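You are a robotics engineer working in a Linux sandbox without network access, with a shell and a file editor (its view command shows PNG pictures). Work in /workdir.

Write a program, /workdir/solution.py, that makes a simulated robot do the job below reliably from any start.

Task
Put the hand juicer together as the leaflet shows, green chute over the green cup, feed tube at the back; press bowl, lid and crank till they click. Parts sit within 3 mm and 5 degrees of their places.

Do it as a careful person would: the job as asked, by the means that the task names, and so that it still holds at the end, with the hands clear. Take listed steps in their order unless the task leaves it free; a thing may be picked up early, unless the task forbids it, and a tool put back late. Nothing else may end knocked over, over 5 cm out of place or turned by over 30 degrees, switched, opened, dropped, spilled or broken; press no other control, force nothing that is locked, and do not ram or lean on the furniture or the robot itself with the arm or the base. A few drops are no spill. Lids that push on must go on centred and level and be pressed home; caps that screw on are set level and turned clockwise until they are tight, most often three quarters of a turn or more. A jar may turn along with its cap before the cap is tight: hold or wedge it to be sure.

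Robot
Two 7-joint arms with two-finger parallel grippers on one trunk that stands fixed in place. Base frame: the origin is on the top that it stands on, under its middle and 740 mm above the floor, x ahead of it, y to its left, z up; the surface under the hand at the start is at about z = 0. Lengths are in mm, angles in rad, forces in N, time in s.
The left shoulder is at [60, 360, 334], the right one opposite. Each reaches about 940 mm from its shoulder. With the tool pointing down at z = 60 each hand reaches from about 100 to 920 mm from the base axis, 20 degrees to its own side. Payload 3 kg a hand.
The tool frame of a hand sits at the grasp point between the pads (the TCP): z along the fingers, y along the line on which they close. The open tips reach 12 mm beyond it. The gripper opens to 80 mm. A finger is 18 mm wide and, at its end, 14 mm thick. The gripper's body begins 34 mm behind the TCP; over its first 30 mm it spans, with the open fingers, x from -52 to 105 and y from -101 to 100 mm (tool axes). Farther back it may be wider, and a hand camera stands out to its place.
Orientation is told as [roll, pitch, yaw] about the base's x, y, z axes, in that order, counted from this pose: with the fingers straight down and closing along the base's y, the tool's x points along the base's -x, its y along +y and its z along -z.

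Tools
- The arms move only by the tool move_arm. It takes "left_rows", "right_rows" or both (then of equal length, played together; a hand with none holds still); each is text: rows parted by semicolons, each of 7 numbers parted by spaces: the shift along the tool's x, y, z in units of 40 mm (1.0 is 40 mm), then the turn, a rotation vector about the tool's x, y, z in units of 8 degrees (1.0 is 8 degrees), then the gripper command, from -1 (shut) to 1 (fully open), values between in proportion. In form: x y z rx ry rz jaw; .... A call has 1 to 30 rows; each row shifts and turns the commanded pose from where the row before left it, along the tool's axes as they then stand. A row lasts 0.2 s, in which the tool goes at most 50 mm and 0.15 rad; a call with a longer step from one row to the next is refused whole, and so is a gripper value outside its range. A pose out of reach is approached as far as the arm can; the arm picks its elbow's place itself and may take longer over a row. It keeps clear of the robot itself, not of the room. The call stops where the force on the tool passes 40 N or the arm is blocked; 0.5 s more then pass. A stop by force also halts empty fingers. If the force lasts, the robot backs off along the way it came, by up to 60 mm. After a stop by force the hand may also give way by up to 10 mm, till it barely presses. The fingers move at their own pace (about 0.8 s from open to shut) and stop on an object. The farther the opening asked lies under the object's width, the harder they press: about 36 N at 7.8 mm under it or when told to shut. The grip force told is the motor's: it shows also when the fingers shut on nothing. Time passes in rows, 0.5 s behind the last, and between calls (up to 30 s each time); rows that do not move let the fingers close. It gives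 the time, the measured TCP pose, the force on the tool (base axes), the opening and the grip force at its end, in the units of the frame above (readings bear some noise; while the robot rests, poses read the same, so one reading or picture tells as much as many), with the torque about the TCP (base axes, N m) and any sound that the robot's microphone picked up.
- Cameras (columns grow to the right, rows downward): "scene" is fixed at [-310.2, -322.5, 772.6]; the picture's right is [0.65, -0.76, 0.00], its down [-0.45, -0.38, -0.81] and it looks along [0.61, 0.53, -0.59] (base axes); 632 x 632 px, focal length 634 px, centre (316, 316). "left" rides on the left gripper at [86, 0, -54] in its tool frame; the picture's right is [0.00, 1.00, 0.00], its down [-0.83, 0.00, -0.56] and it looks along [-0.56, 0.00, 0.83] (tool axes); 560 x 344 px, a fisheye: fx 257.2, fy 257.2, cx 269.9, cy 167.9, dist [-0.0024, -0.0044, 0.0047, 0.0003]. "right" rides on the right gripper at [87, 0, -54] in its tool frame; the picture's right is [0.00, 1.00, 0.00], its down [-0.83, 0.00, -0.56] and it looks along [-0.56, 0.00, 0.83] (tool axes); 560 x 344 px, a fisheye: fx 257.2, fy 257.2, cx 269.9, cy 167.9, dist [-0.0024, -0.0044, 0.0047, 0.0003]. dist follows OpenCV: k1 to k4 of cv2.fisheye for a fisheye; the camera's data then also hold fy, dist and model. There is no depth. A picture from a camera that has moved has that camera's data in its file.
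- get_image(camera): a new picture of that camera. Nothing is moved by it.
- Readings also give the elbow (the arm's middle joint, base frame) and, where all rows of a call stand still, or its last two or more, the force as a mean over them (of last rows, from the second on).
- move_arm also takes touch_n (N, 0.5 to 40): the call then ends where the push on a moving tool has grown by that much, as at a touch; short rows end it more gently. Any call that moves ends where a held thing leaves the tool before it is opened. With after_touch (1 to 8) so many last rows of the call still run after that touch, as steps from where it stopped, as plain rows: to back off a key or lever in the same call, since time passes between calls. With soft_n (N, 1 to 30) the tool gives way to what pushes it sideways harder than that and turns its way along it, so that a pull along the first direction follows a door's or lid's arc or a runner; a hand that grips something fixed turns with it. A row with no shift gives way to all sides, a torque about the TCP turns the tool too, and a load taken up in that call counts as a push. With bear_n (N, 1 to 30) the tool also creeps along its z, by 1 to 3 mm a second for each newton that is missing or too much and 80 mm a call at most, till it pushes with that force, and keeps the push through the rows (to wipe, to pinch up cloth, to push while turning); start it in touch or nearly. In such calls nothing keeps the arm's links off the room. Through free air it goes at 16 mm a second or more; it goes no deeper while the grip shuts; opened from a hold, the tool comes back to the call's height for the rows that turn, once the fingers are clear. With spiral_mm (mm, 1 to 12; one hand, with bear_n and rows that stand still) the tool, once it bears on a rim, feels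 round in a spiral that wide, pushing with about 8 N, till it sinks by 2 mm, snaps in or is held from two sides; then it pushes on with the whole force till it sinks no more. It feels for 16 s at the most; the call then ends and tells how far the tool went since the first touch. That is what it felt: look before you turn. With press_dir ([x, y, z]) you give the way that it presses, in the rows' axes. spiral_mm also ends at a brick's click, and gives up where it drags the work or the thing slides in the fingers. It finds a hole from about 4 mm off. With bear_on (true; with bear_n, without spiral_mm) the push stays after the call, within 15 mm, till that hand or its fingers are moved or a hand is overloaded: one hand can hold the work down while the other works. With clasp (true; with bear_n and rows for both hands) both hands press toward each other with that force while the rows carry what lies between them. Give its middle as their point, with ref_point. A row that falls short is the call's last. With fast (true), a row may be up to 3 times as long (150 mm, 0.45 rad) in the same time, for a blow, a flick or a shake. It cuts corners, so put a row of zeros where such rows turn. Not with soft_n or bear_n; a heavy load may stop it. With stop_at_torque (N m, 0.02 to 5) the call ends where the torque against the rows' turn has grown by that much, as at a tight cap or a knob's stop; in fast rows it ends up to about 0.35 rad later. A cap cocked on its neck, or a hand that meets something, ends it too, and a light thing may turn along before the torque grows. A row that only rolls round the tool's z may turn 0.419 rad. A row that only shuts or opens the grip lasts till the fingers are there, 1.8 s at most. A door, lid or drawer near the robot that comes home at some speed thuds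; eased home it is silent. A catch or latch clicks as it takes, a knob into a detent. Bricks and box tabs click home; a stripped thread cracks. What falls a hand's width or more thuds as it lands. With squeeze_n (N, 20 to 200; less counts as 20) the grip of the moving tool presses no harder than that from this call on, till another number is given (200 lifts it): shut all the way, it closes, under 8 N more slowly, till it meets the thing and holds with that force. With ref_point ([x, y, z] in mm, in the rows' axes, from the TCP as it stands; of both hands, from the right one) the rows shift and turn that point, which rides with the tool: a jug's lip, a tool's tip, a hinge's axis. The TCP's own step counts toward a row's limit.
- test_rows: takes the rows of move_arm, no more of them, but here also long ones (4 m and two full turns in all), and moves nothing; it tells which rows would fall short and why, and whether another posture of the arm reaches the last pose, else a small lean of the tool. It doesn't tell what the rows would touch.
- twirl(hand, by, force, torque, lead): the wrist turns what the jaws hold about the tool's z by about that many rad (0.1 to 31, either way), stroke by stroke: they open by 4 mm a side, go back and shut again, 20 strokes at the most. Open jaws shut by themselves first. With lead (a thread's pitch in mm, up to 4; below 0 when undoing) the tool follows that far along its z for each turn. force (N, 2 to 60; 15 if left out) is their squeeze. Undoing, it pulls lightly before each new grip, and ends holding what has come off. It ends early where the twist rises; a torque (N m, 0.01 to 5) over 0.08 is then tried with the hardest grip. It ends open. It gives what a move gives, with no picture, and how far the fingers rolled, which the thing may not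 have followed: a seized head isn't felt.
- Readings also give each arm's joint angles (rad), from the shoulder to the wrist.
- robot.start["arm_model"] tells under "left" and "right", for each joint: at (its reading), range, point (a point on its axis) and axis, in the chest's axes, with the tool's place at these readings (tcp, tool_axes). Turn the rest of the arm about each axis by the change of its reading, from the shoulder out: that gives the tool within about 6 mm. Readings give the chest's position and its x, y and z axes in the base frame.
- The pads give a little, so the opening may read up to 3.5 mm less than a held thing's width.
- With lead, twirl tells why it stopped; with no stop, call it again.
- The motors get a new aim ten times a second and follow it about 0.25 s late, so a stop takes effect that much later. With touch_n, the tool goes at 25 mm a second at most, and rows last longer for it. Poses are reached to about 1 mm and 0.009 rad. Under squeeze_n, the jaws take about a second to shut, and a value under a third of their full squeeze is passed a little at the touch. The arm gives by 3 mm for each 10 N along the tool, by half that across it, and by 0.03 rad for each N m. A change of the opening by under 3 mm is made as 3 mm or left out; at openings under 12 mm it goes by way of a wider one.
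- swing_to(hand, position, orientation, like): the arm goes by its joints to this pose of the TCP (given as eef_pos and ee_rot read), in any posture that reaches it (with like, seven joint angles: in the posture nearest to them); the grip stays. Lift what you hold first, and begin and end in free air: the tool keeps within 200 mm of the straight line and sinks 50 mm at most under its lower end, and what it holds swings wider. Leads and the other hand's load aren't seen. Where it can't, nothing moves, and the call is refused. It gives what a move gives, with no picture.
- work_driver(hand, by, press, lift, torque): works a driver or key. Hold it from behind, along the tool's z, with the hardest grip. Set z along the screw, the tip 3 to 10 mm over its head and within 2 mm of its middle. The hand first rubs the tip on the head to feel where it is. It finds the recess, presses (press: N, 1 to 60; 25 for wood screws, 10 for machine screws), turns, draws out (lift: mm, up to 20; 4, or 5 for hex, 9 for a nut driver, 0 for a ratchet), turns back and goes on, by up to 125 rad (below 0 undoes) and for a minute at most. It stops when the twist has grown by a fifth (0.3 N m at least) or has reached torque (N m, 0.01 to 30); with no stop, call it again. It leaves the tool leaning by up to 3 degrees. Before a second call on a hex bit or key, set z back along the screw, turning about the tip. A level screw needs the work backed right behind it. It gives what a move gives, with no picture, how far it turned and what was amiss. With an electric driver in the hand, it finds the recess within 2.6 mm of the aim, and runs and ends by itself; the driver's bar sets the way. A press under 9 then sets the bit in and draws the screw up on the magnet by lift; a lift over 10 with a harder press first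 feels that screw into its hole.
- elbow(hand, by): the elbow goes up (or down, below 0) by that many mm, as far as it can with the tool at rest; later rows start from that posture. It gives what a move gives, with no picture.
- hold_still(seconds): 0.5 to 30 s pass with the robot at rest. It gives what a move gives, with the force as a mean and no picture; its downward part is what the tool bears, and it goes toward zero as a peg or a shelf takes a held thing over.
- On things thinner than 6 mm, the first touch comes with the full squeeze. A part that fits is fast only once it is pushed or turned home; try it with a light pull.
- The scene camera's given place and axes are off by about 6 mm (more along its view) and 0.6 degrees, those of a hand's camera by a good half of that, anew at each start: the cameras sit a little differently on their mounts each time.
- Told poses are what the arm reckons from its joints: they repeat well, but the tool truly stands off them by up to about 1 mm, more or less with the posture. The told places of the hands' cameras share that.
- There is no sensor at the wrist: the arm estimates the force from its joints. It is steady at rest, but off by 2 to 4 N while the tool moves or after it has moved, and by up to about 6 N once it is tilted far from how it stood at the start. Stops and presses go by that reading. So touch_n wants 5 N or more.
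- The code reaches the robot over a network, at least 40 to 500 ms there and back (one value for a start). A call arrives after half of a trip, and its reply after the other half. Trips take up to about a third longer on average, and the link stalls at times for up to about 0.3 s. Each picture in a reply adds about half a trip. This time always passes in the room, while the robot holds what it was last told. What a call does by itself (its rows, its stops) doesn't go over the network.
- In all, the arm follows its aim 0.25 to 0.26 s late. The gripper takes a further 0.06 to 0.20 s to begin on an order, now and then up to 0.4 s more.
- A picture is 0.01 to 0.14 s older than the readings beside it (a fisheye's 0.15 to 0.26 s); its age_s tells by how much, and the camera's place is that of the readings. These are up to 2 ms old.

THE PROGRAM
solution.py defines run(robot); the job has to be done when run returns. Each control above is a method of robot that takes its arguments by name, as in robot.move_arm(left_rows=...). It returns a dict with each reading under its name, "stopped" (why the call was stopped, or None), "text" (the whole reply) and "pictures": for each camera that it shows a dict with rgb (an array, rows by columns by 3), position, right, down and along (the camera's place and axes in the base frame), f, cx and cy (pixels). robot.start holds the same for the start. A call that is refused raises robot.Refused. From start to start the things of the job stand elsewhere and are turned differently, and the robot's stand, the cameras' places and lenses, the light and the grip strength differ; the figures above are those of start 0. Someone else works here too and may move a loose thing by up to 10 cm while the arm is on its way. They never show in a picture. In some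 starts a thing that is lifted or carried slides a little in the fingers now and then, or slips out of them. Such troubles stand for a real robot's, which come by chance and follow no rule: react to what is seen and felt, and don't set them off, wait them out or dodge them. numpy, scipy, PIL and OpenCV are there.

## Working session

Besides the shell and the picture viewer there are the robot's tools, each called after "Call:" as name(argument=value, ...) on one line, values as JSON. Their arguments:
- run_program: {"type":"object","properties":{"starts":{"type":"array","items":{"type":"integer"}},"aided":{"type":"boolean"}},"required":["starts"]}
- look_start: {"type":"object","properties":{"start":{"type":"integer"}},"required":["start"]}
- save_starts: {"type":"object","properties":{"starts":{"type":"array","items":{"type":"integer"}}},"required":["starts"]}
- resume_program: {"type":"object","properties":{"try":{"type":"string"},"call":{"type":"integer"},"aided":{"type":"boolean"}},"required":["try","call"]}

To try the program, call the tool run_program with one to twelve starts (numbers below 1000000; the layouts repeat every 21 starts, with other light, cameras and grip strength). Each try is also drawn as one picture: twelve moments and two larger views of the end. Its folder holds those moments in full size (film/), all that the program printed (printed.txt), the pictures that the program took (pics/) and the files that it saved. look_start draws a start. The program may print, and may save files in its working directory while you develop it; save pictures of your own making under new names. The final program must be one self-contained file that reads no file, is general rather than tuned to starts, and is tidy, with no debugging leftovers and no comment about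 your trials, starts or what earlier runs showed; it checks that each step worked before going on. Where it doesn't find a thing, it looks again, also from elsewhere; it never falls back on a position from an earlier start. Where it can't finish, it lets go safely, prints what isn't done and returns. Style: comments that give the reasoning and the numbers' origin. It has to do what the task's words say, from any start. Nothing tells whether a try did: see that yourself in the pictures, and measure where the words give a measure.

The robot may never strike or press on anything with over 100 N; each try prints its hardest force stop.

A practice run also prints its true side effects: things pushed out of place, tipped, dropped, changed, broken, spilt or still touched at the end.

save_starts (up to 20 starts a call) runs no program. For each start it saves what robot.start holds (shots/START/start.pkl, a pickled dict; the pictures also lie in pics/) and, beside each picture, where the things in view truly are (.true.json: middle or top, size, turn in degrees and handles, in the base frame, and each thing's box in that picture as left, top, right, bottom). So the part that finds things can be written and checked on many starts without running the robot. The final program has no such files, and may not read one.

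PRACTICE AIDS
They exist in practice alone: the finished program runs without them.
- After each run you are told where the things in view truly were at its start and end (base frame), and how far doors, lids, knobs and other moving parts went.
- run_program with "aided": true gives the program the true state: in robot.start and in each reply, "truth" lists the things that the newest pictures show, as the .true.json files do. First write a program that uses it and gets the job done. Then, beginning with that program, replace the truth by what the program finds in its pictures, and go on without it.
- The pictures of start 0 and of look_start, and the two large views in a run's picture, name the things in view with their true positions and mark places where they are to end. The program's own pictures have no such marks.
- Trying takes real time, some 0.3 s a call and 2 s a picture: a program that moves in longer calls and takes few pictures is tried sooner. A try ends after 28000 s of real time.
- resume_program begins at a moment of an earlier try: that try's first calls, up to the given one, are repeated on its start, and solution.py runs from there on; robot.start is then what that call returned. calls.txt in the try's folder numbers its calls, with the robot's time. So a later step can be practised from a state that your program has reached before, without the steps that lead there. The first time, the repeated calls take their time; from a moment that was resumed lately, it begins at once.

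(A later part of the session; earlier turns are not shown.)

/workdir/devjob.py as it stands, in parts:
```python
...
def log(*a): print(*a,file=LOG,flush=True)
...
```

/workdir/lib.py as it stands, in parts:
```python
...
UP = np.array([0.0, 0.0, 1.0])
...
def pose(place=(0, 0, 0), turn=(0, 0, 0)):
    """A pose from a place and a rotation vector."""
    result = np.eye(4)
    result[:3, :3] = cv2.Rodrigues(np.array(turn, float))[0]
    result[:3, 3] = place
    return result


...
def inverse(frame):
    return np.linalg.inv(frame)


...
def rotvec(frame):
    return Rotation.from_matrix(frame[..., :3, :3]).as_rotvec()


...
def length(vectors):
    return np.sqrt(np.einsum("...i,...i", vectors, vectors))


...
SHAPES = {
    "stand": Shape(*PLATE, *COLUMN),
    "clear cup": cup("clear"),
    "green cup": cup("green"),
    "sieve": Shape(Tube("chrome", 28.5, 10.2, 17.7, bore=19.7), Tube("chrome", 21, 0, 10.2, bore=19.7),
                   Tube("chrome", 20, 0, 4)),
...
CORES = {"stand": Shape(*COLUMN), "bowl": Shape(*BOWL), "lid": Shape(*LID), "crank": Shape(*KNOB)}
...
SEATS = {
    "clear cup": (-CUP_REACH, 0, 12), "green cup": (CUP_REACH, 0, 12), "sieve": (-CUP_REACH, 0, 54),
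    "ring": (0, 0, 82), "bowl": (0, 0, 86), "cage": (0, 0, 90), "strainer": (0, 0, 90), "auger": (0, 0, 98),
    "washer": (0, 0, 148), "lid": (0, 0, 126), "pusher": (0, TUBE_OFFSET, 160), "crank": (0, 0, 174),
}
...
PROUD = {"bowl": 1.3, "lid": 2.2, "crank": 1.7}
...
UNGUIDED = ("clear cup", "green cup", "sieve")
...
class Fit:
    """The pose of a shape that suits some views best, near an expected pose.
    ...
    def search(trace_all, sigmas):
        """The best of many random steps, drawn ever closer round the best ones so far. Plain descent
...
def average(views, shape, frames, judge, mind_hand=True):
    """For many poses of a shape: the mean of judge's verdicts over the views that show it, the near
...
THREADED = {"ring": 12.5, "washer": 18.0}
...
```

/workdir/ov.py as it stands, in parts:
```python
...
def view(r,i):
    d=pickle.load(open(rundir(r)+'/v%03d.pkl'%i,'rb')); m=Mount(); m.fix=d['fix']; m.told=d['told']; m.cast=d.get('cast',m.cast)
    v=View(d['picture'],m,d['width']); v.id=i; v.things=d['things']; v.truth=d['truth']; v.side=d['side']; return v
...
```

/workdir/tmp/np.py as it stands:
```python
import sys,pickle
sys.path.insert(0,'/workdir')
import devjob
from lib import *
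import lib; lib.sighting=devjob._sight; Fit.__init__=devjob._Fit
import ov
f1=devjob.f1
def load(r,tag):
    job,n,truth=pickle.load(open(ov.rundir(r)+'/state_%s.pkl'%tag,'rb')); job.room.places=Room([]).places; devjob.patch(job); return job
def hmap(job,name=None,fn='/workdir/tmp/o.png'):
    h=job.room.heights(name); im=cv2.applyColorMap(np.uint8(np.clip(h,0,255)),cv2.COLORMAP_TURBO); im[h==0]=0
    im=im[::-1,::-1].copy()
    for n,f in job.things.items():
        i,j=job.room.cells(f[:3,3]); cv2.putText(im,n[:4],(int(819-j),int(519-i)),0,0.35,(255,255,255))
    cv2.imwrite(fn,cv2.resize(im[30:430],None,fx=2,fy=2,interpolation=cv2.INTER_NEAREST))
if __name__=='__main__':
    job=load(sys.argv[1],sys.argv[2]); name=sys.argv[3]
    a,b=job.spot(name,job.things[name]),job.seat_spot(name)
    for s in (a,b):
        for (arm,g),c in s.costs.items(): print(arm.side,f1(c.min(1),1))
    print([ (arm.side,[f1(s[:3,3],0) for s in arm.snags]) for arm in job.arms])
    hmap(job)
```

```bash
cd /workdir && cat src/h_plan.py
```

```text
# ---------------------------------------------------------------------------------------------
# Grasps

FINGERTIPS = 12.0
# The fingers clear a part by half of this on each side as they come and go.
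PLAY = 16.0
# The hand looks at a part from these heights above its grasp.
HIGH_LOOK, LOW_LOOK = 90.0, 40.0
# When a part is passed from hand to hand, they come and go this far along their fingers.
STANDOFF = 110.0
# A part that leans by more than this has fallen over.
FALLEN = 0.6
# What passing a part on is worth in awkwardness: as much as a hand that leans by 65 degrees.
RELAY = 2.0


@cache
def finger_points(opening):
    return Shape(*finger_boxes(opening)).cloud(4)


class Grip:
    """A way to hold a part: across width, at a point of its frame that may lie wall mm beside the given one.

    reach is how far the fingertips go past that point. yaws and pitches turn the tool within the part's
    frame, after the turn of roll about its x. gap is how far above its seat the part may be let go, and
    cost what speaks against this grip where another would do."""

    def __init__(self, width, point, reach=9.0, wall=0.0, gap=2.0, cost=0.0, roll=0.0, play=PLAY, squeeze=None,
                 yaws=spread(0, 2 * np.pi, 0.262)[1:], pitches=(0, 0.3, -0.3, 0.55, -0.55, 0.8, -0.8, 1.05, -1.05)):
        self.width, self.reach, self.gap, self.cost, self.roll = width, reach, gap, cost, roll
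        self.opening = min(width + play, FULLY_OPEN)
        # The wide parts are thin-walled or of rubber, and get the lightest grip; the others get all of it.
        self.squeeze = squeeze or (20 if width > 40 else 200)
        families = [(pitch, side) for pitch in pitches for side in {wall, -wall}]
        # Where little room is left under the point, a leaning tool meets it with its pads' lowest corner.
        corner = 6 * (reach < 5 and not roll)
        spots = [(-corner * np.clip(np.sin(2 * pitch) / 0.8, -1, 1), 0, FINGERTIPS - reach) for pitch, _ in families]
        # In the tool's frame: the gripped point, with z along the gripped cylinder and y across the jaws.
        self.pivots = [pose(spot) @ inverse(tool_at((0, 0, 0), 0, pitch)) for (pitch, _), spot in zip(families, spots)]
        self.tools = np.array([[pose(point, (roll, 0, 0)) @ yawed(yaw) @ pose((0, side, 0)) @ inverse(pivot)
                                for yaw in yaws] for (_, side), pivot in zip(families, self.pivots)])

    def holds(self, width):
        """Whether the jaws have the part at this opening. The pads give by up to 3.5 mm."""
        return max(self.width - 5, 1) < width < self.width + 2.5


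ACROSS, ALONG = (0, np.pi), (np.pi / 2, -np.pi / 2)
# Held by its very rim, a cup leaves the hand more room above the column.
CUP_GRIPS = [Grip(53.5, (0, 0, 44)), Grip(53.8, (0, 0, 48), reach=3.7, cost=1)]
GRIPS = {
    "stand": [Grip(22, (0, 0, 92.5), reach=5.5)],
    "clear cup": CUP_GRIPS,
    "green cup": CUP_GRIPS,
    "sieve": [Grip(57, (0, 0, 13.5), reach=3.7)],
    # The fingertips come down on the column, or on the strainer's rim, before these two are home.
    "ring": [Grip(47, (0, 0, 1.9), reach=3.7, gap=4.5)],
    "washer": [Grip(27.5, (0, 0, 2.2), reach=reach, gap=reach + 4.3, squeeze=20, cost=cost)
               for reach, cost in ((6.2, 0), (3.7, 1.5))],
    # These two are too wide for the jaws and are pinched by their walls.
    "bowl": [Grip(3.3, (0, 0, 38), wall=40.5)],
    "cage": [Grip(3.3, (0, 0, 48), reach=3.7, wall=36)],
    "strainer": [Grip(57.5, (0, 0, 58), reach=3.7)],
    "auger": [Grip(12, (0, 0, 70), reach=7)],
    "lid": [Grip(37, (0, TUBE_OFFSET, 46))],
    "pusher": [Grip(36, (0, 0, 24.5), reach=3.7)],
    # By its knob, with the hub out to the side, where the hand's camera sees it best. Stood on its hub, it
    # tips by 17 degrees, and the fingers need more play to come down past the leaning knob.
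    "crank": [Grip(22, (KNOB_REACH, 0, 49), reach=6.5, yaws=ALONG, pitches=spread(-0.6, 0.6, 0.15),
                   play=play, cost=cost) for play, cost in ((PLAY, 0), (30, 0.5))],
}


def from_below(width, point, **options):
    return Grip(width, point, pitches=spread(1.05, 2 * np.pi - 1.05, 0.262), **options)


def by_faces(width, point, **options):
    return Grip(width, point, roll=np.pi / 2, yaws=ACROSS, pitches=spread(0, 2 * np.pi, 0.175)[1:], **options)


# A fallen part is taken from above however it lies, in a way that leaves room for the other hand's grip.
FALLEN_GRIPS = {
    "clear cup": [from_below(50, (0, 0, 12))],
    "green cup": [from_below(50, (0, 0, 12))],
    "sieve": [from_below(42, (0, 0, 4), reach=3.7)],
    "bowl": [from_below(26, (58, 0, 7), yaws=ACROSS), by_faces(46.3, (0, 0, 23.2), reach=-26),
             from_below(10.6, (-58, 0, 7.5), yaws=ACROSS, cost=1)],
    "cage": [from_below(3.3, (0, 0, 4), reach=3.7, wall=36), by_faces(52, (0, 0, 26), reach=-24)],
    "strainer": [from_below(52, (0, 0, 12))],
    "auger": [from_below(38.5, (0, 0, 26))],
    "lid": [from_below(3.3, (0, 0, 7), wall=44.1), by_faces(31.9, (0, 0, 16), reach=-30)],
    "pusher": [from_below(28.8, (0, 0, 6))],
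    # The crank gets these however it lies. The shallower ones are for when it is partly on the draining board.
    "crank": [by_faces(5.2, (28, 0, 26.6), reach=6.5), by_faces(5.2, (28, 0, 26.6), reach=0.5, cost=2),
              from_below(14.6, (0, 0, 10), reach=5.5, yaws=ALONG, cost=0.5),
              from_below(14.6, (0, 0, 9), reach=2.5, yaws=ALONG, cost=2),
              by_faces(30.9, (0, 0, 15.5), reach=3, cost=3),
              Grip(22, (KNOB_REACH, 0, 49), reach=5, play=24, cost=1, yaws=spread(0, 2 * np.pi, 0.53)[1:],
                   pitches=spread(-1.9, 1.9, 0.32))],
}
# Presses are planned like grasps: the fingertips come down on the bowl's rim, on the lid to both sides
# of its middle, and, shut, on the crank's hub.
PRESSES = {name: Grip(opening - PLAY, (0, 0, top + 3), reach=0, pitches=(0, 0.3, -0.3))
           for name, opening, top in (("bowl", 72, 46.3), ("lid", 50, 31.9), ("crank", 0, 30.9))}


def above_table(tools, opening):
    """Tool poses raised, by 5 mm at the most, till the fingertips clear the table."""
    lowest = apply(tools, lattice((-9, 9), np.array([-1, 1]) * (opening / 2 + 14), [FINGERTIPS]))[..., 2].min(-1)
    return shifted(tools, np.clip(1.2 - lowest, 0, 5)[..., None] * UP)


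def kinship(tools, other):
    """From 1 for tool poses that are like another down to 0 for those some 60 mm to its side or 0.8 rad off."""
    turns = length(rotvec((inverse(other) @ tools).reshape(-1, 4, 4))).reshape(tools.shape[:-2])
    return np.exp(-length((tools - other)[..., :3, 3] / (40, 40, 200)) ** 2 - (turns / 0.5) ** 2)


def effort(room, maps, arm, tools, opening, meeting=False):
    """How awkward it is for an arm to come down to each of many poses or, at a meeting of the hands, to
    come in from its own side."""
    flat, own_side = tools.reshape(-1, 4, 4), np.sign(arm.kinematics.shoulder[1])
    lean = tilt_of(flat @ FINGERS_DOWN)
    if meeting:
        inward = -own_side * flat[:, 1, 2]
        costs, starts = np.where((inward > -0.05) & (lean < 1.9), 1 - inward, np.inf), drawn_back(flat, STANDOFF)
    else:
        # The right arm waits ahead of its own foot, where the left one can't come close.
        near_other = np.maximum(-60 - flat[:, 1, 3], 0) / 100 * (arm.side == "left")
        # A camera that looks out level can't judge how far off things are.
        low_camera = 8 * np.maximum(np.arccos(np.clip(-flat[:, 2, :3] @ AXIS, -1, 1)) - 1.15, 0)
        costs = np.where(lean < 1.5, lean * (0.6 + lean) + near_other + low_camera, np.inf)
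        starts = shifted(flat, HIGH_LOOK * UP)
    usable = np.flatnonzero(np.isfinite(costs))
    for stage in (starts, flat):
        if not len(usable):
            return costs.reshape(tools.shape[:-2])
        angles, strain = arm.kinematics.solve(stage[usable])
        costs[usable] += strain / 2
        usable, angles = usable[np.isfinite(strain)], angles[np.isfinite(strain)]
    costs[usable] += room.crowding(maps, apply(flat[usable], finger_points(opening)), arm.kinematics.hull(angles))
    # Each further mishap at a pose counts for less, or a few of them would bar all that is near it.
    costs += 3 * np.sqrt(sum(kinship(flat, snag) ** 2 for snag in arm.snags))
    return costs.reshape(tools.shape[:-2])


class Spot:
    """A pose of a part, and how awkward each grasp is there for each arm: to take the part or, with
    leaving, to let it go. things stands in for the room's, if they will lie elsewhere by then."""

    def __init__(self, room, arms, name, frame, leaving=False, grips=None, things=None):
        self.room, self.name, self.frame, self.leaving = room, name, frame, leaving
        self.is_seat = self.is_held = False
        is_fallen = tilt_of(frame) > FALLEN or name == "crank"
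        self.fallen_grips = FALLEN_GRIPS.get(name, []) if is_fallen and not grips else []
        heights, cloud = room.heights(name, things), apply(frame, room.clouds[name])
        self.maps = room.widened(heights if leaving else np.maximum(heights, room.tops(cloud)))
        # How far beside and above its place the part has to start, to be clear of what it goes onto or into.
        self.detour = room.detour(name, frame)
        self.entry = room.depth(self.maps[1], cloud + self.detour)
        self.costs = {(arm, grip): grip.cost / 2 + effort(room, self.maps, arm, self.tools(grip), grip.opening)
                      for arm in arms for grip in grips or GRIPS[name] + self.fallen_grips}

    @property
    def cost(self):
        return min(costs.min() for costs in self.costs.values())

    def tools(self, grip):
        return shifted(above_table(self.frame @ grip.tools, grip.opening), self.leaving * grip.gap * UP)

    def holds(self, count):
        """The least awkward grasps with each arm and grip."""
        return [Hold(self, arm, grip, pick) for (arm, grip), costs in self.costs.items()
                for pick in sorted(map(tuple, np.argwhere(np.isfinite(costs))), key=costs.__getitem__)[:count]]


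class Hold:
    """One grasp of a part at a spot. pick is its family and its yaw among the grip's tool poses."""

    def __init__(self, spot, arm, grip, pick):
        self.spot, self.arm, self.grip, self.pick = spot, arm, grip, pick
        self.name, self.cost = spot.name, spot.costs[arm, grip][pick]
        # The tool's pose in the part's frame, and the gripped point's in the tool's.
        self.local, self.pivot = grip.tools[pick], grip.pivots[pick[0]]

    @property
    def tool(self):
        return self.spot.tools(self.grip)[self.pick]

    def put_off(self, by):
        """Adds to this grasp's cost, and a little to that of its like."""
        costs = self.spot.costs[self.arm, self.grip]
        costs += 0.7 * kinship(self.spot.tools(self.grip), self.tool)
        costs[self.pick] += by

    def taken(self):
        """The spot as it is once the part is in the hand: only this grasp is left."""
        spot = copy.copy(self.spot)
        costs = np.full(self.grip.tools.shape[:2], np.inf)
        costs[self.pick] = 0
        spot.costs, spot.is_held = {(self.arm, self.grip): costs}, True
        return spot

    def swivelled(self, local):
        """The hold that is most like a given pose of the tool in the part's frame."""
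        turns = length(rotvec(inverse(local) @ self.grip.tools[:, self.pick[1]]))
        apart = turns + length((self.grip.tools[:, self.pick[1]] - local)[:, :3, 3]) / 100
        if apart[self.pick[0]] < apart.min() + 0.1:
            return self
        return Hold(self.spot, self.arm, self.grip, (apart.argmin(), self.pick[1]))

    def brushes(self, other):
        """Whether this hand, coming or going along its open fingers, would brush the part or a hand that holds it."""
        ends = np.array([self.local, drawn_back(self.local, STANDOFF)])
        fingers, solids = finger_points(self.grip.opening), finger_boxes(other.grip.width) + BODY_SOLIDS
        for points, margin in ((fingers, 3.5), (BODY, 10)):
            lines = apply(inverse(other.local) @ ends, points)
            if any(solid.blocks(*lines, -margin).any() for solid in solids):
                return True
        return SHAPES[self.name].hides(*apply(ends, np.vstack([fingers, BODY])), -1).any()


@cache
def offers(arm):
    """Unstrained tool poses over the middle of the bench, in which an arm may hold a part out to the other."""
    random = np.random.default_rng(0)
    tools = poses(random.uniform((280, -80, 260), (450, 120, 420), (12000, 3)), Rotation.random(12000, 0).as_rotvec())
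    tools = tools[(tools[:, 1, 2] * np.sign(arm.kinematics.shoulder[1]) < -0.3) & (tools[:, 2, 2] < 0.3)]
    return tools[arm.kinematics.solve(tools)[1] < 2.5]


class Carry:
    """The best way to get a part from one spot to another: its first and last holds. A round part may be
    turned on its way. A fallen part may be passed on in mid air: then offer is the first hand's pose
    there, and passed the hold that the other takes."""

    def __init__(self, start, goal, busy_arm=None):
        self.cost, self.passed = np.inf, None
        for arm, grip in (key for key in start.costs if key in goal.costs):
            # A change of arms takes time, so it has to be worth something.
            totals = start.costs[arm, grip][:, :, None] + goal.costs[arm, grip][:, None] + 0.4 * (arm is not busy_arm)
            if start.name in CORES or grip.roll:
                totals = np.where(np.eye(totals.shape[1], dtype=bool), totals, np.inf)
            if totals.min() < self.cost:
                family, first, last = np.unravel_index(totals.argmin(), totals.shape)
                self.first, self.last = Hold(start, arm, grip, (family, first)), Hold(goal, arm, grip, (family, last))
                self.cost = totals.min()
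        if start.fallen_grips and not start.is_held and tilt_of(goal.frame) < FALLEN:
            for first, passed, last in itertools.islice(self.relays(start, goal), 60):
                if self.meet(first, passed):
                    self.first, self.passed, self.last, self.cost = first, passed, last, first.cost + last.cost + RELAY
                    break

    def relays(self, start, goal):
        """The holds with which two hands can have the part at once, the best first, so long as they beat one hand."""
        pairs = [(first, last) for first in start.holds(6) for last in goal.holds(50)
                 if first.grip in start.fallen_grips and last.grip not in goal.fallen_grips
                 and first.arm is not last.arm and first.cost + last.cost + RELAY < self.cost]
        tried = set()
        for first, last in sorted(pairs, key=lambda pair: pair[0].cost + pair[1].cost):
            family, yaw = last.pick
            for yaw in [yaw] if goal.name in CORES else range(0, last.grip.tools.shape[1], 2):
                if (key := (first, last.grip, family, yaw)) not in tried and len(tried) < 1500:
                    tried.add(key)
                    passed = Hold(goal, last.arm, last.grip, (family, yaw))
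                    if not (passed.brushes(first) or first.brushes(passed)):
                        yield first, passed, last

    def meet(self, first, passed):
        """Looks for an offer that suits both arms. Returns whether there is one."""
        arms, spot, frames = (first.arm, passed.arm), first.spot, offers(first.arm) @ inverse(first.local)
        tools = np.array([frames @ first.local, frames @ passed.local])
        # The part's weight would swivel it between the second hand's pads, unless it hangs straight down.
        costs = 0.5 * tilt_of(frames) + 2 * np.abs((np.cross(frames[:, :3, 2], UP) * tools[1, :, :3, 1]).sum(1))
        for arm, own in zip(arms[::-1], tools[::-1]):
            costs[costs < 5] += effort(spot.room, spot.maps, arm, own[costs < 5], FULLY_OPEN, meeting=True)
        for index in np.argsort(costs)[:min((costs < 5).sum(), 8)]:
            hulls = [arm.kinematics.hull(arm.kinematics.solve(own[[index]])[0])[0] for arm, own in zip(arms, tools)]
            if all(KDTree(one).query(other[len(BODY):])[0].min() > 45 for one, other in (hulls, hulls[::-1])):
                self.offer = tools[0, index]
                return True
        return False
```

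```bash
cd /workdir && grep -n "" runs/043_start223/log.txt | awk '/== washer/,0' | cut -c1-200 | head -90; cat sm.py
```

```text
180:== washer call 326 t493 real 1557
181:  plan washer right grip 0 cost 1.9 lean 0.00 0.00 to 237 134 148
182:    sight confirm washer [60] merit 0.58 score 0.71 at 482.6 65.7 19.2 step -0.9 1.7 -1.1 err -0.4 -0.3 1.3
183:      #336 t512 r {'touch_n': 6.0} pos 483.7 64.8 67.3 F 0.8 -0.2 0.2 w 44.0   []
184:    sight confirm washer [60, 61] merit 0.61 score 0.72 at 482.3 66.0 19.7 step -0.3 0.2 0.5 err -0.7 -0.0 1.9
185:      #339 t516 r {'touch_n': 6.0} pos 483.2 65.6 27.9 F 0.0 0.2 -0.5 w 44.0   []
186:      #340 t518 r {'squeeze_n': 20} pos 483.0 65.3 27.4 F 0.0 0.2 -0.6 w 25.9   []
187:    fit in_hand [62] score 0.24 shown 0.74 step -0.8 -0.1 -0.7 / -0.0 -0.0 0.0
188:    fit in_hand [62] score 0.52 shown 0.75 step 2.0 -0.1 1.9 / -10.4 0.0 0.0
189:    fit in_hand [62] score 0.51 shown 0.76 step 1.5 -0.2 2.3 / -10.7 -14.1 0.0
190:    fit in_hand [62] score 0.51 shown 0.74 step 2.4 -0.1 1.7 / -10.6 14.0 -0.0
191:    fit in_hand [62] score 0.66 shown 0.85 step -8.1 -0.0 -7.2 / -7.2 10.7 0.0
192:    held err -1.2 -9.1 -7.8 stand err 1.2 2.0 0.1 y-0.6
193:    fit fit_near [62] score 0.59 shown 1.00 step -0.1 -2.3 0.1 / -0.3 0.1 0.5
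194:  no plan
195:  !! the stand has moved, or the washer in the hand
196:  no plan
197:  no plan
198:  no plan
199:  no plan
200:      #350 t540 r {'touch_n': 6.0} pos 236.9 134.7 165.0 F 0.0 -1.0 -0.1 w 25.8 stopped in row 3 (right hand): TOUCH  []
201:  refind washer [63, 64] False 4s
202:    fit calibrate [''] score 0.93 shown 1.00 step -0.0 -0.0 -0.0 / -0.0 0.0 -0.0
203:    fit calibrate [''] score 0.91 shown 1.00 step -0.3 0.1 0.1 / -0.0 0.0 0.0
204:  refind washer [81, 82] True 64 275 15 tilt 0.4 err -171.5 144.1 -132.7 m0.30/0.42 21s
205:== inspect call 445 t669 real 1714
206:    fit fit_near [83, 84] score 0.58 shown 1.00 step -1.6 2.6 0.4 / 0.1 0.1 -0.2
207:    fit fit_near [83, 84] score 0.56 shown 0.92 step 0.1 -0.0 0.5 / 0.1 0.1 0.1
208:    fit sits [83, 84] score 0.71 shown 1.00 step 0.0 0.1 -0.1 / 0.1 -0.1 -0.0
209:    TRUE miss -0.5 0.1 0.1  stand err -0.5 2.2 0.5 y-0.2
210:    fit fit_near [85, 86] score 0.51 shown 1.00 step 0.2 -2.3 -0.1 / -0.2 0.1 0.3
211:    fit fit_near [85, 86] score 0.51 shown 0.90 step -0.2 -0.1 0.2 / -0.3 0.2 0.3
212:    fit sits [85, 86] score 0.74 shown 0.92 step -0.6 -0.6 -1.6 / 0.0 0.0 0.0
213:    TRUE miss 0.4 -1.1 0.2  stand err -0.3 -0.2 0.2 y0.4
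214:== washer call 481 t738 real 1756
215:  no plan
216:  !! there is no way to take the washer
217:      #491 test: right hand would fall short: row 4, 5 (row 4: the arm would meet the other arm; short by 264.0 mm and 0.279 rad; no clear posture reaches the last pose from here; it does with the
218:  refind washer [87, 88] False 9s
219:    fit calibrate [''] score 0.94 shown 1.00 step -0.0 -0.0 0.0 / -0.0 0.0 0.0
220:    fit calibrate [''] score 0.91 shown 1.00 step 0.0 -0.0 0.0 / 0.0 -0.0 -0.0
221:  refind washer [105, 106] True 60 278 10 tilt 0.4 err -175.5 146.8 -138.3 m0.29/0.41 16s
222:== washer call 585 t891 real 1883
223:  no plan
224:  !! there is no way to take the washer
225:      #592 test: right hand would fall short: row 4, 5 (row 4: the arm would meet the other arm; short by 269.0 mm and 0.279 rad; no clear posture reaches the last pose from here; it does with the
226:  refind washer [107, 108] False 3s
227:    fit calibrate [''] score 0.94 shown 1.00 step -0.0 -0.1 0.0 / -0.0 0.0 -0.0
228:    fit calibrate [''] score 0.91 shown 1.00 step 0.0 -0.0 -0.0 / 0.0 -0.0 0.0
229:  refind washer [125, 126] True 60 278 10 tilt 0.4 err -176.1 146.9 -138.2 m0.26/0.33 16s
230:== washer call 686 t1055 real 2012
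231:  no plan
232:  !! there is no way to take the washer
233:      #693 test: right hand would fall short: row 4, 5 (row 4: the arm would meet the other arm; short by 270.0 mm and 0.279 rad; another posture of the arm reaches the last pose)
234:  refind washer [127, 128] False 3s
235:    fit calibrate [''] score 0.93 shown 1.00 step -0.0 -0.0 0.0 / -0.0 0.0 -0.0
236:    fit calibrate [''] score 0.91 shown 1.00 step 0.0 -0.0 0.0 / -0.0 -0.0 -0.0
237:  refind washer [145, 146] True 60 278 9 tilt 0.3 err -176.2 147.0 -138.6 m0.28/0.40 21s
238:== washer call 787 t1217 real 2311
239:  no plan
240:  !! there is no way to take the washer
241:      #794 test: right hand would fall short: row 4, 5 (row 4: the arm would meet the other arm; short by 280.0 mm and 0.297 rad; no clear posture reaches the last pose from here; it does with the
242:  refind washer [147, 148] False 3s
243:    fit calibrate [''] score 0.94 shown 1.00 step -0.0 -0.0 -0.0 / -0.0 0.0 -0.0
244:    fit calibrate [''] score 0.91 shown 1.00 step 0.0 0.0 0.0 / 0.0 -0.0 0.0
245:  refind washer [165, 166] True 60 278 12 tilt 0.4 err -175.6 146.4 -136.2 m0.29/0.41 13s
246:== washer call 888 t1382 real 2639
247:  no plan
248:  !! there is no way to take the washer
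249:      #895 test: right hand would fall short: row 4, 5 (row 4: the arm would meet the other arm; short by 272.0 mm and 0.279 rad; another posture of the arm reaches the last pose)
250:  refind washer [167, 168] False 4s
251:    fit calibrate [''] score 0.93 shown 1.00 step -0.0 -0.0 0.0 / -0.0 0.0 0.0
252:    fit calibrate [''] score 0.91 shown 1.00 step 0.0 -0.0 -0.0 / -0.0 -0.0 -0.0
253:  refind washer [185, 186] True 59 278 11 tilt 0.4 err -176.5 146.4 -136.8 m0.26/0.33 11s
254:== washer call 989 t1542 real 2899
255:  no plan
256:  !! there is no way to take the washer
257:      #996 test: right hand would fall short: row 4, 5 (row 4: the arm would meet the other arm; short by 278.0 mm and 0.297 rad; another posture of the arm reaches the last pose)
258:  refind washer [187, 188] False 3s
259:    fit calibrate [''] score 0.93 shown 1.00 step -0.0 -0.0 0.0 / -0.0 0.0 -0.0
260:    fit calibrate [''] score 0.91 shown 1.00 step 0.0 0.0 0.0 / 0.0 -0.0 0.0
261:  refind washer [205, 206] True 59 278 11 tilt 0.4 err -176.3 146.8 -136.8 m0.30/0.40 19s
262:== washer call 1090 t1697 real 3113
263:  no plan
264:  !! there is no way to take the washer
265:      #1097 test: right hand would fall short: row 4, 5 (row 4: the arm would meet the other arm; short by 281.0 mm and 0.297 rad; no clear posture reaches the last pose from here; it does with th
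266:  refind washer [207, 208] False 4s
267:    fit calibrate [''] score 0.94 shown 1.00 step 0.0 -0.1 -0.0 / -0.0 0.0 -0.0
268:    fit calibrate [''] score 0.91 shown 1.00 step 0.0 0.0 -0.0 / 0.0 -0.0 0.0
269:  refind washer [225, 226] True 59 278 11 tilt 0.4 err -176.4 146.8 -137.1 m0.28/0.40 17s
"""sm.py run... : compact summary of log.txt"""
import sys,re,glob
for d in [d for r in sys.argv[1:] for d in sorted(glob.glob('/workdir/runs/%03d_start%s'%(int(r.split(':')[0]),(r+':*').split(':')[1])))]:
    out=[]; cur=d[14:]+':'; hand=[]
    for l in open(d+'/log.txt'):
        l=l.strip(); w=l.split()
        if not l: continue
        if l.startswith('=='): out.append(cur); m=re.match(r'== (.*) call (\d+)',l); cur='%s#%s'%(m[1][:7],m[2])
        elif l.startswith('found'):
            e=[abs(float(x)) for x in l.split('err')[1].split()[:2]] if 'err' in l else [0]
            if max(e)>4: cur+=' '+l
        elif l.startswith('plan'):
            m=re.match(r'plan (.*) (left|right) grip (\w+) cost (\S+) lean (\S+) (\S+) to (.*)',l)
            if m[3]!='press': cur+=' %s%s%s %.1f/%.1f'%('' if cur.startswith(m[1][:7]) else '['+m[1]+' to '+m[7]+']',m[2][0].upper(),m[3].strip('0'),float(m[5]),float(m[6]))
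        elif l.startswith('sight'):
            m=float(l.split('merit')[1].split()[0])
            if m<0.36: cur+=' m%s%.2f(v%s)'%(w[2][:4] if 'neigh' in l else '',m,re.search(r'(\d+)\]',l)[1])
        elif l.startswith('fit in_hand'):
            hand.append((float(w[4]),l.split('step')[1].strip(),w[2]))
        elif l.startswith('held'):
            b=max(hand); e=[float(x) for x in w[2:5]] if len(w)>5 and w[1]=='err' else [0]
            if b[0]>hand[0][0]+0.08: cur+=' SLID%s(%.2f>%.2f #%d)'%(b[2],hand[0][0],b[0],hand.index(b))
            elif hand[0][0]<0.5: cur+=' hand%s%.2f'%(hand[0][2],hand[0][0])
            if max(map(abs,e))>3.5: cur+=' HERR%s'%e
            hand=[]
        elif l.startswith('fit'):
            s=float(l.split('score')[1].split()[0])
            tag=' %s%s'%(w[1][:4],w[2])
            if (s<0.5 or (w[1]=='calibrate' and s<0.8)) and tag not in cur: cur+=tag+'%.2f'%s
        elif l.startswith('TRUE'):
            v=[float(x.lstrip('y')) for x in l.split('stand')[0].split()[2:]]
            if max(map(abs,v[:2]))>1.6 or (len(v)>3 and abs(v[3])>1.5): cur+=' MISS%s'%v
        elif l.startswith('!!'): cur+=' !!'+l[3:]
        elif l.startswith('#'):
            if 'test:' in l: cur+=' t'
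            elif 'spiral' in l: cur+=' spiral'+w[0]
            elif 'snap' in l: cur+=' snap'
            elif 'TOUCH' not in l and ('stopped' in l or not l.endswith('  []')): cur+=' <%s %s>'%(w[0],l.split(' w ')[1][:140])
        elif l.startswith('held'): pass
        elif l.startswith('refind'): cur+=' {'+l+'}'
        else: cur+=' {'+l[:110]+'}'
    t=' | '.join(out+[cur]); t=re.sub(r'( t){4,}',lambda m:' t*%d'%(len(m[0])//2),t); t=re.sub(r'( \{no plan\}){3,}',lambda m:' np*%d'%(len(m[0])//10),t)
    t=t.replace('(the readings are from after the stop)','').replace('the force on the tool passed its limit at','FORCE').replace('it found no way there; nothing moved','').replace(' approached as far as the arm can','')
    print(t)
```

```bash
cd /workdir/tmp && cat > fp.py <<'E'
from np import *
import glob,re,collections
res=collections.defaultdict(list)
order=list(SEATS)
for d in sorted(glob.glob('/workdir/runs/04[23]_start*')+glob.glob('/workdir/runs/03[56]_start*')):
    r='%d:%s'%(int(d[14:17]),d[23:]); cur=None; last={}
    for l in open(d+'/log.txt'):
        if l.startswith('=='): cur=l[3:l.index(' call')]
        if l.startswith('    fit sits [') and cur in SEATS: last[cur]=int(re.search(r'(\d+)\]',l)[1])
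    for k,n in enumerate(order):
        for true,src in ((1,n),(0,order[k-1] if k else None)):
            if src not in last: continue
            i=last[src]
            try: v=ov.view(r,i); th=ov.view(r,i+1).things
            except Exception: continue
            seat=th['stand']@pose(SEATS[n]+PROUD.get(n,0)*UP); turn=0.05 if n in CORES else 1e-4
            doubts=[3,3,0.7,0.005,0.005,turn] if n in UNGUIDED else [0.8,0.8,4,0.02,0.02,turn]
            oth=[(SHAPES[o],f) for o,f in th.items() if o!=n]
            f=Fit([v],SHAPES[n],seat,doubts,others=oth); m=inverse(seat)@f.frame
            ok=length(m[:2,3])<1.9 and abs(m[2,3])<(6 if n in THREADED else 3) and length(rotvec(m))<0.06
            col=average([v],SHAPES[n],f.frame[None],by_colour,mind_hand=False)[0]
            res[n,true].append((f.score,col,ok,r,i))
pickle.dump(dict(res),open('fp.pkl','wb'))
for (n,t),a in sorted(res.items(),key=lambda x:(order.index(x[0][0]),x[0][1])):
    s=np.array([x[:3] for x in a],float)
    print(n,t,len(a),'score',f1(np.percentile(s[:,0],[0,50,100]),2),'col',f1(np.percentile(s[:,1],[0,50,100]),2),'pass',int(((s[:,0]>0.42)*s[:,2]).sum()))
E
time python3 fp.py
```

```text
clear cup 1 24 score 0.48 0.60 0.73 col 0.60 0.77 0.80 pass 24
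green cup 0 24 score 0.00 0.09 0.32 col 0.00 0.21 0.26 pass 0
green cup 1 24 score 0.73 0.86 0.90 col 0.50 0.58 0.70 pass 24
sieve 0 24 score 0.01 0.29 0.54 col 0.00 0.41 0.62 pass 1
sieve 1 24 score 0.63 0.72 0.82 col 0.56 0.69 0.79 pass 24
ring 0 24 score 0.07 0.22 0.31 col 0.06 0.09 0.14 pass 0
ring 1 24 score 0.78 0.84 0.89 col 0.40 0.50 0.59 pass 24
bowl 0 24 score 0.12 0.17 0.30 col 0.48 0.54 0.59 pass 0
bowl 1 24 score 0.54 0.60 0.65 col 0.59 0.69 0.74 pass 24
cage 0 24 score 0.26 0.30 0.37 col 0.21 0.25 0.28 pass 0
cage 1 24 score 0.69 0.73 0.78 col 0.54 0.69 0.79 pass 24
strainer 0 24 score 0.22 0.31 0.47 col 0.26 0.43 0.54 pass 0
strainer 1 24 score 0.60 0.69 0.78 col 0.30 0.51 0.66 pass 24
auger 0 24 score 0.08 0.20 0.25 col 0.11 0.18 0.31 pass 0
auger 1 24 score 0.63 0.69 0.72 col 0.41 0.47 0.56 pass 24
washer 0 24 score 0.09 0.21 0.28 col 0.00 0.06 0.23 pass 0
washer 1 23 score 0.58 0.66 0.85 col 0.43 0.58 0.69 pass 22
lid 0 23 score 0.13 0.17 0.24 col 0.16 0.40 0.60 pass 0
lid 1 23 score 0.60 0.66 0.72 col 0.46 0.72 0.83 pass 23
pusher 0 23 score 0.18 0.50 0.62 col 0.17 0.25 0.42 pass 0
pusher 1 22 score 0.62 0.74 0.81 col 0.66 0.72 0.77 pass 20
crank 0 22 score 0.15 0.20 0.26 col 0.38 0.51 0.63 pass 0
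crank 1 22 score 0.55 0.61 0.66 col 0.65 0.77 0.81 pass 22
real	0m39.819s
user	1m15.330s
sys	0m1.565s
```

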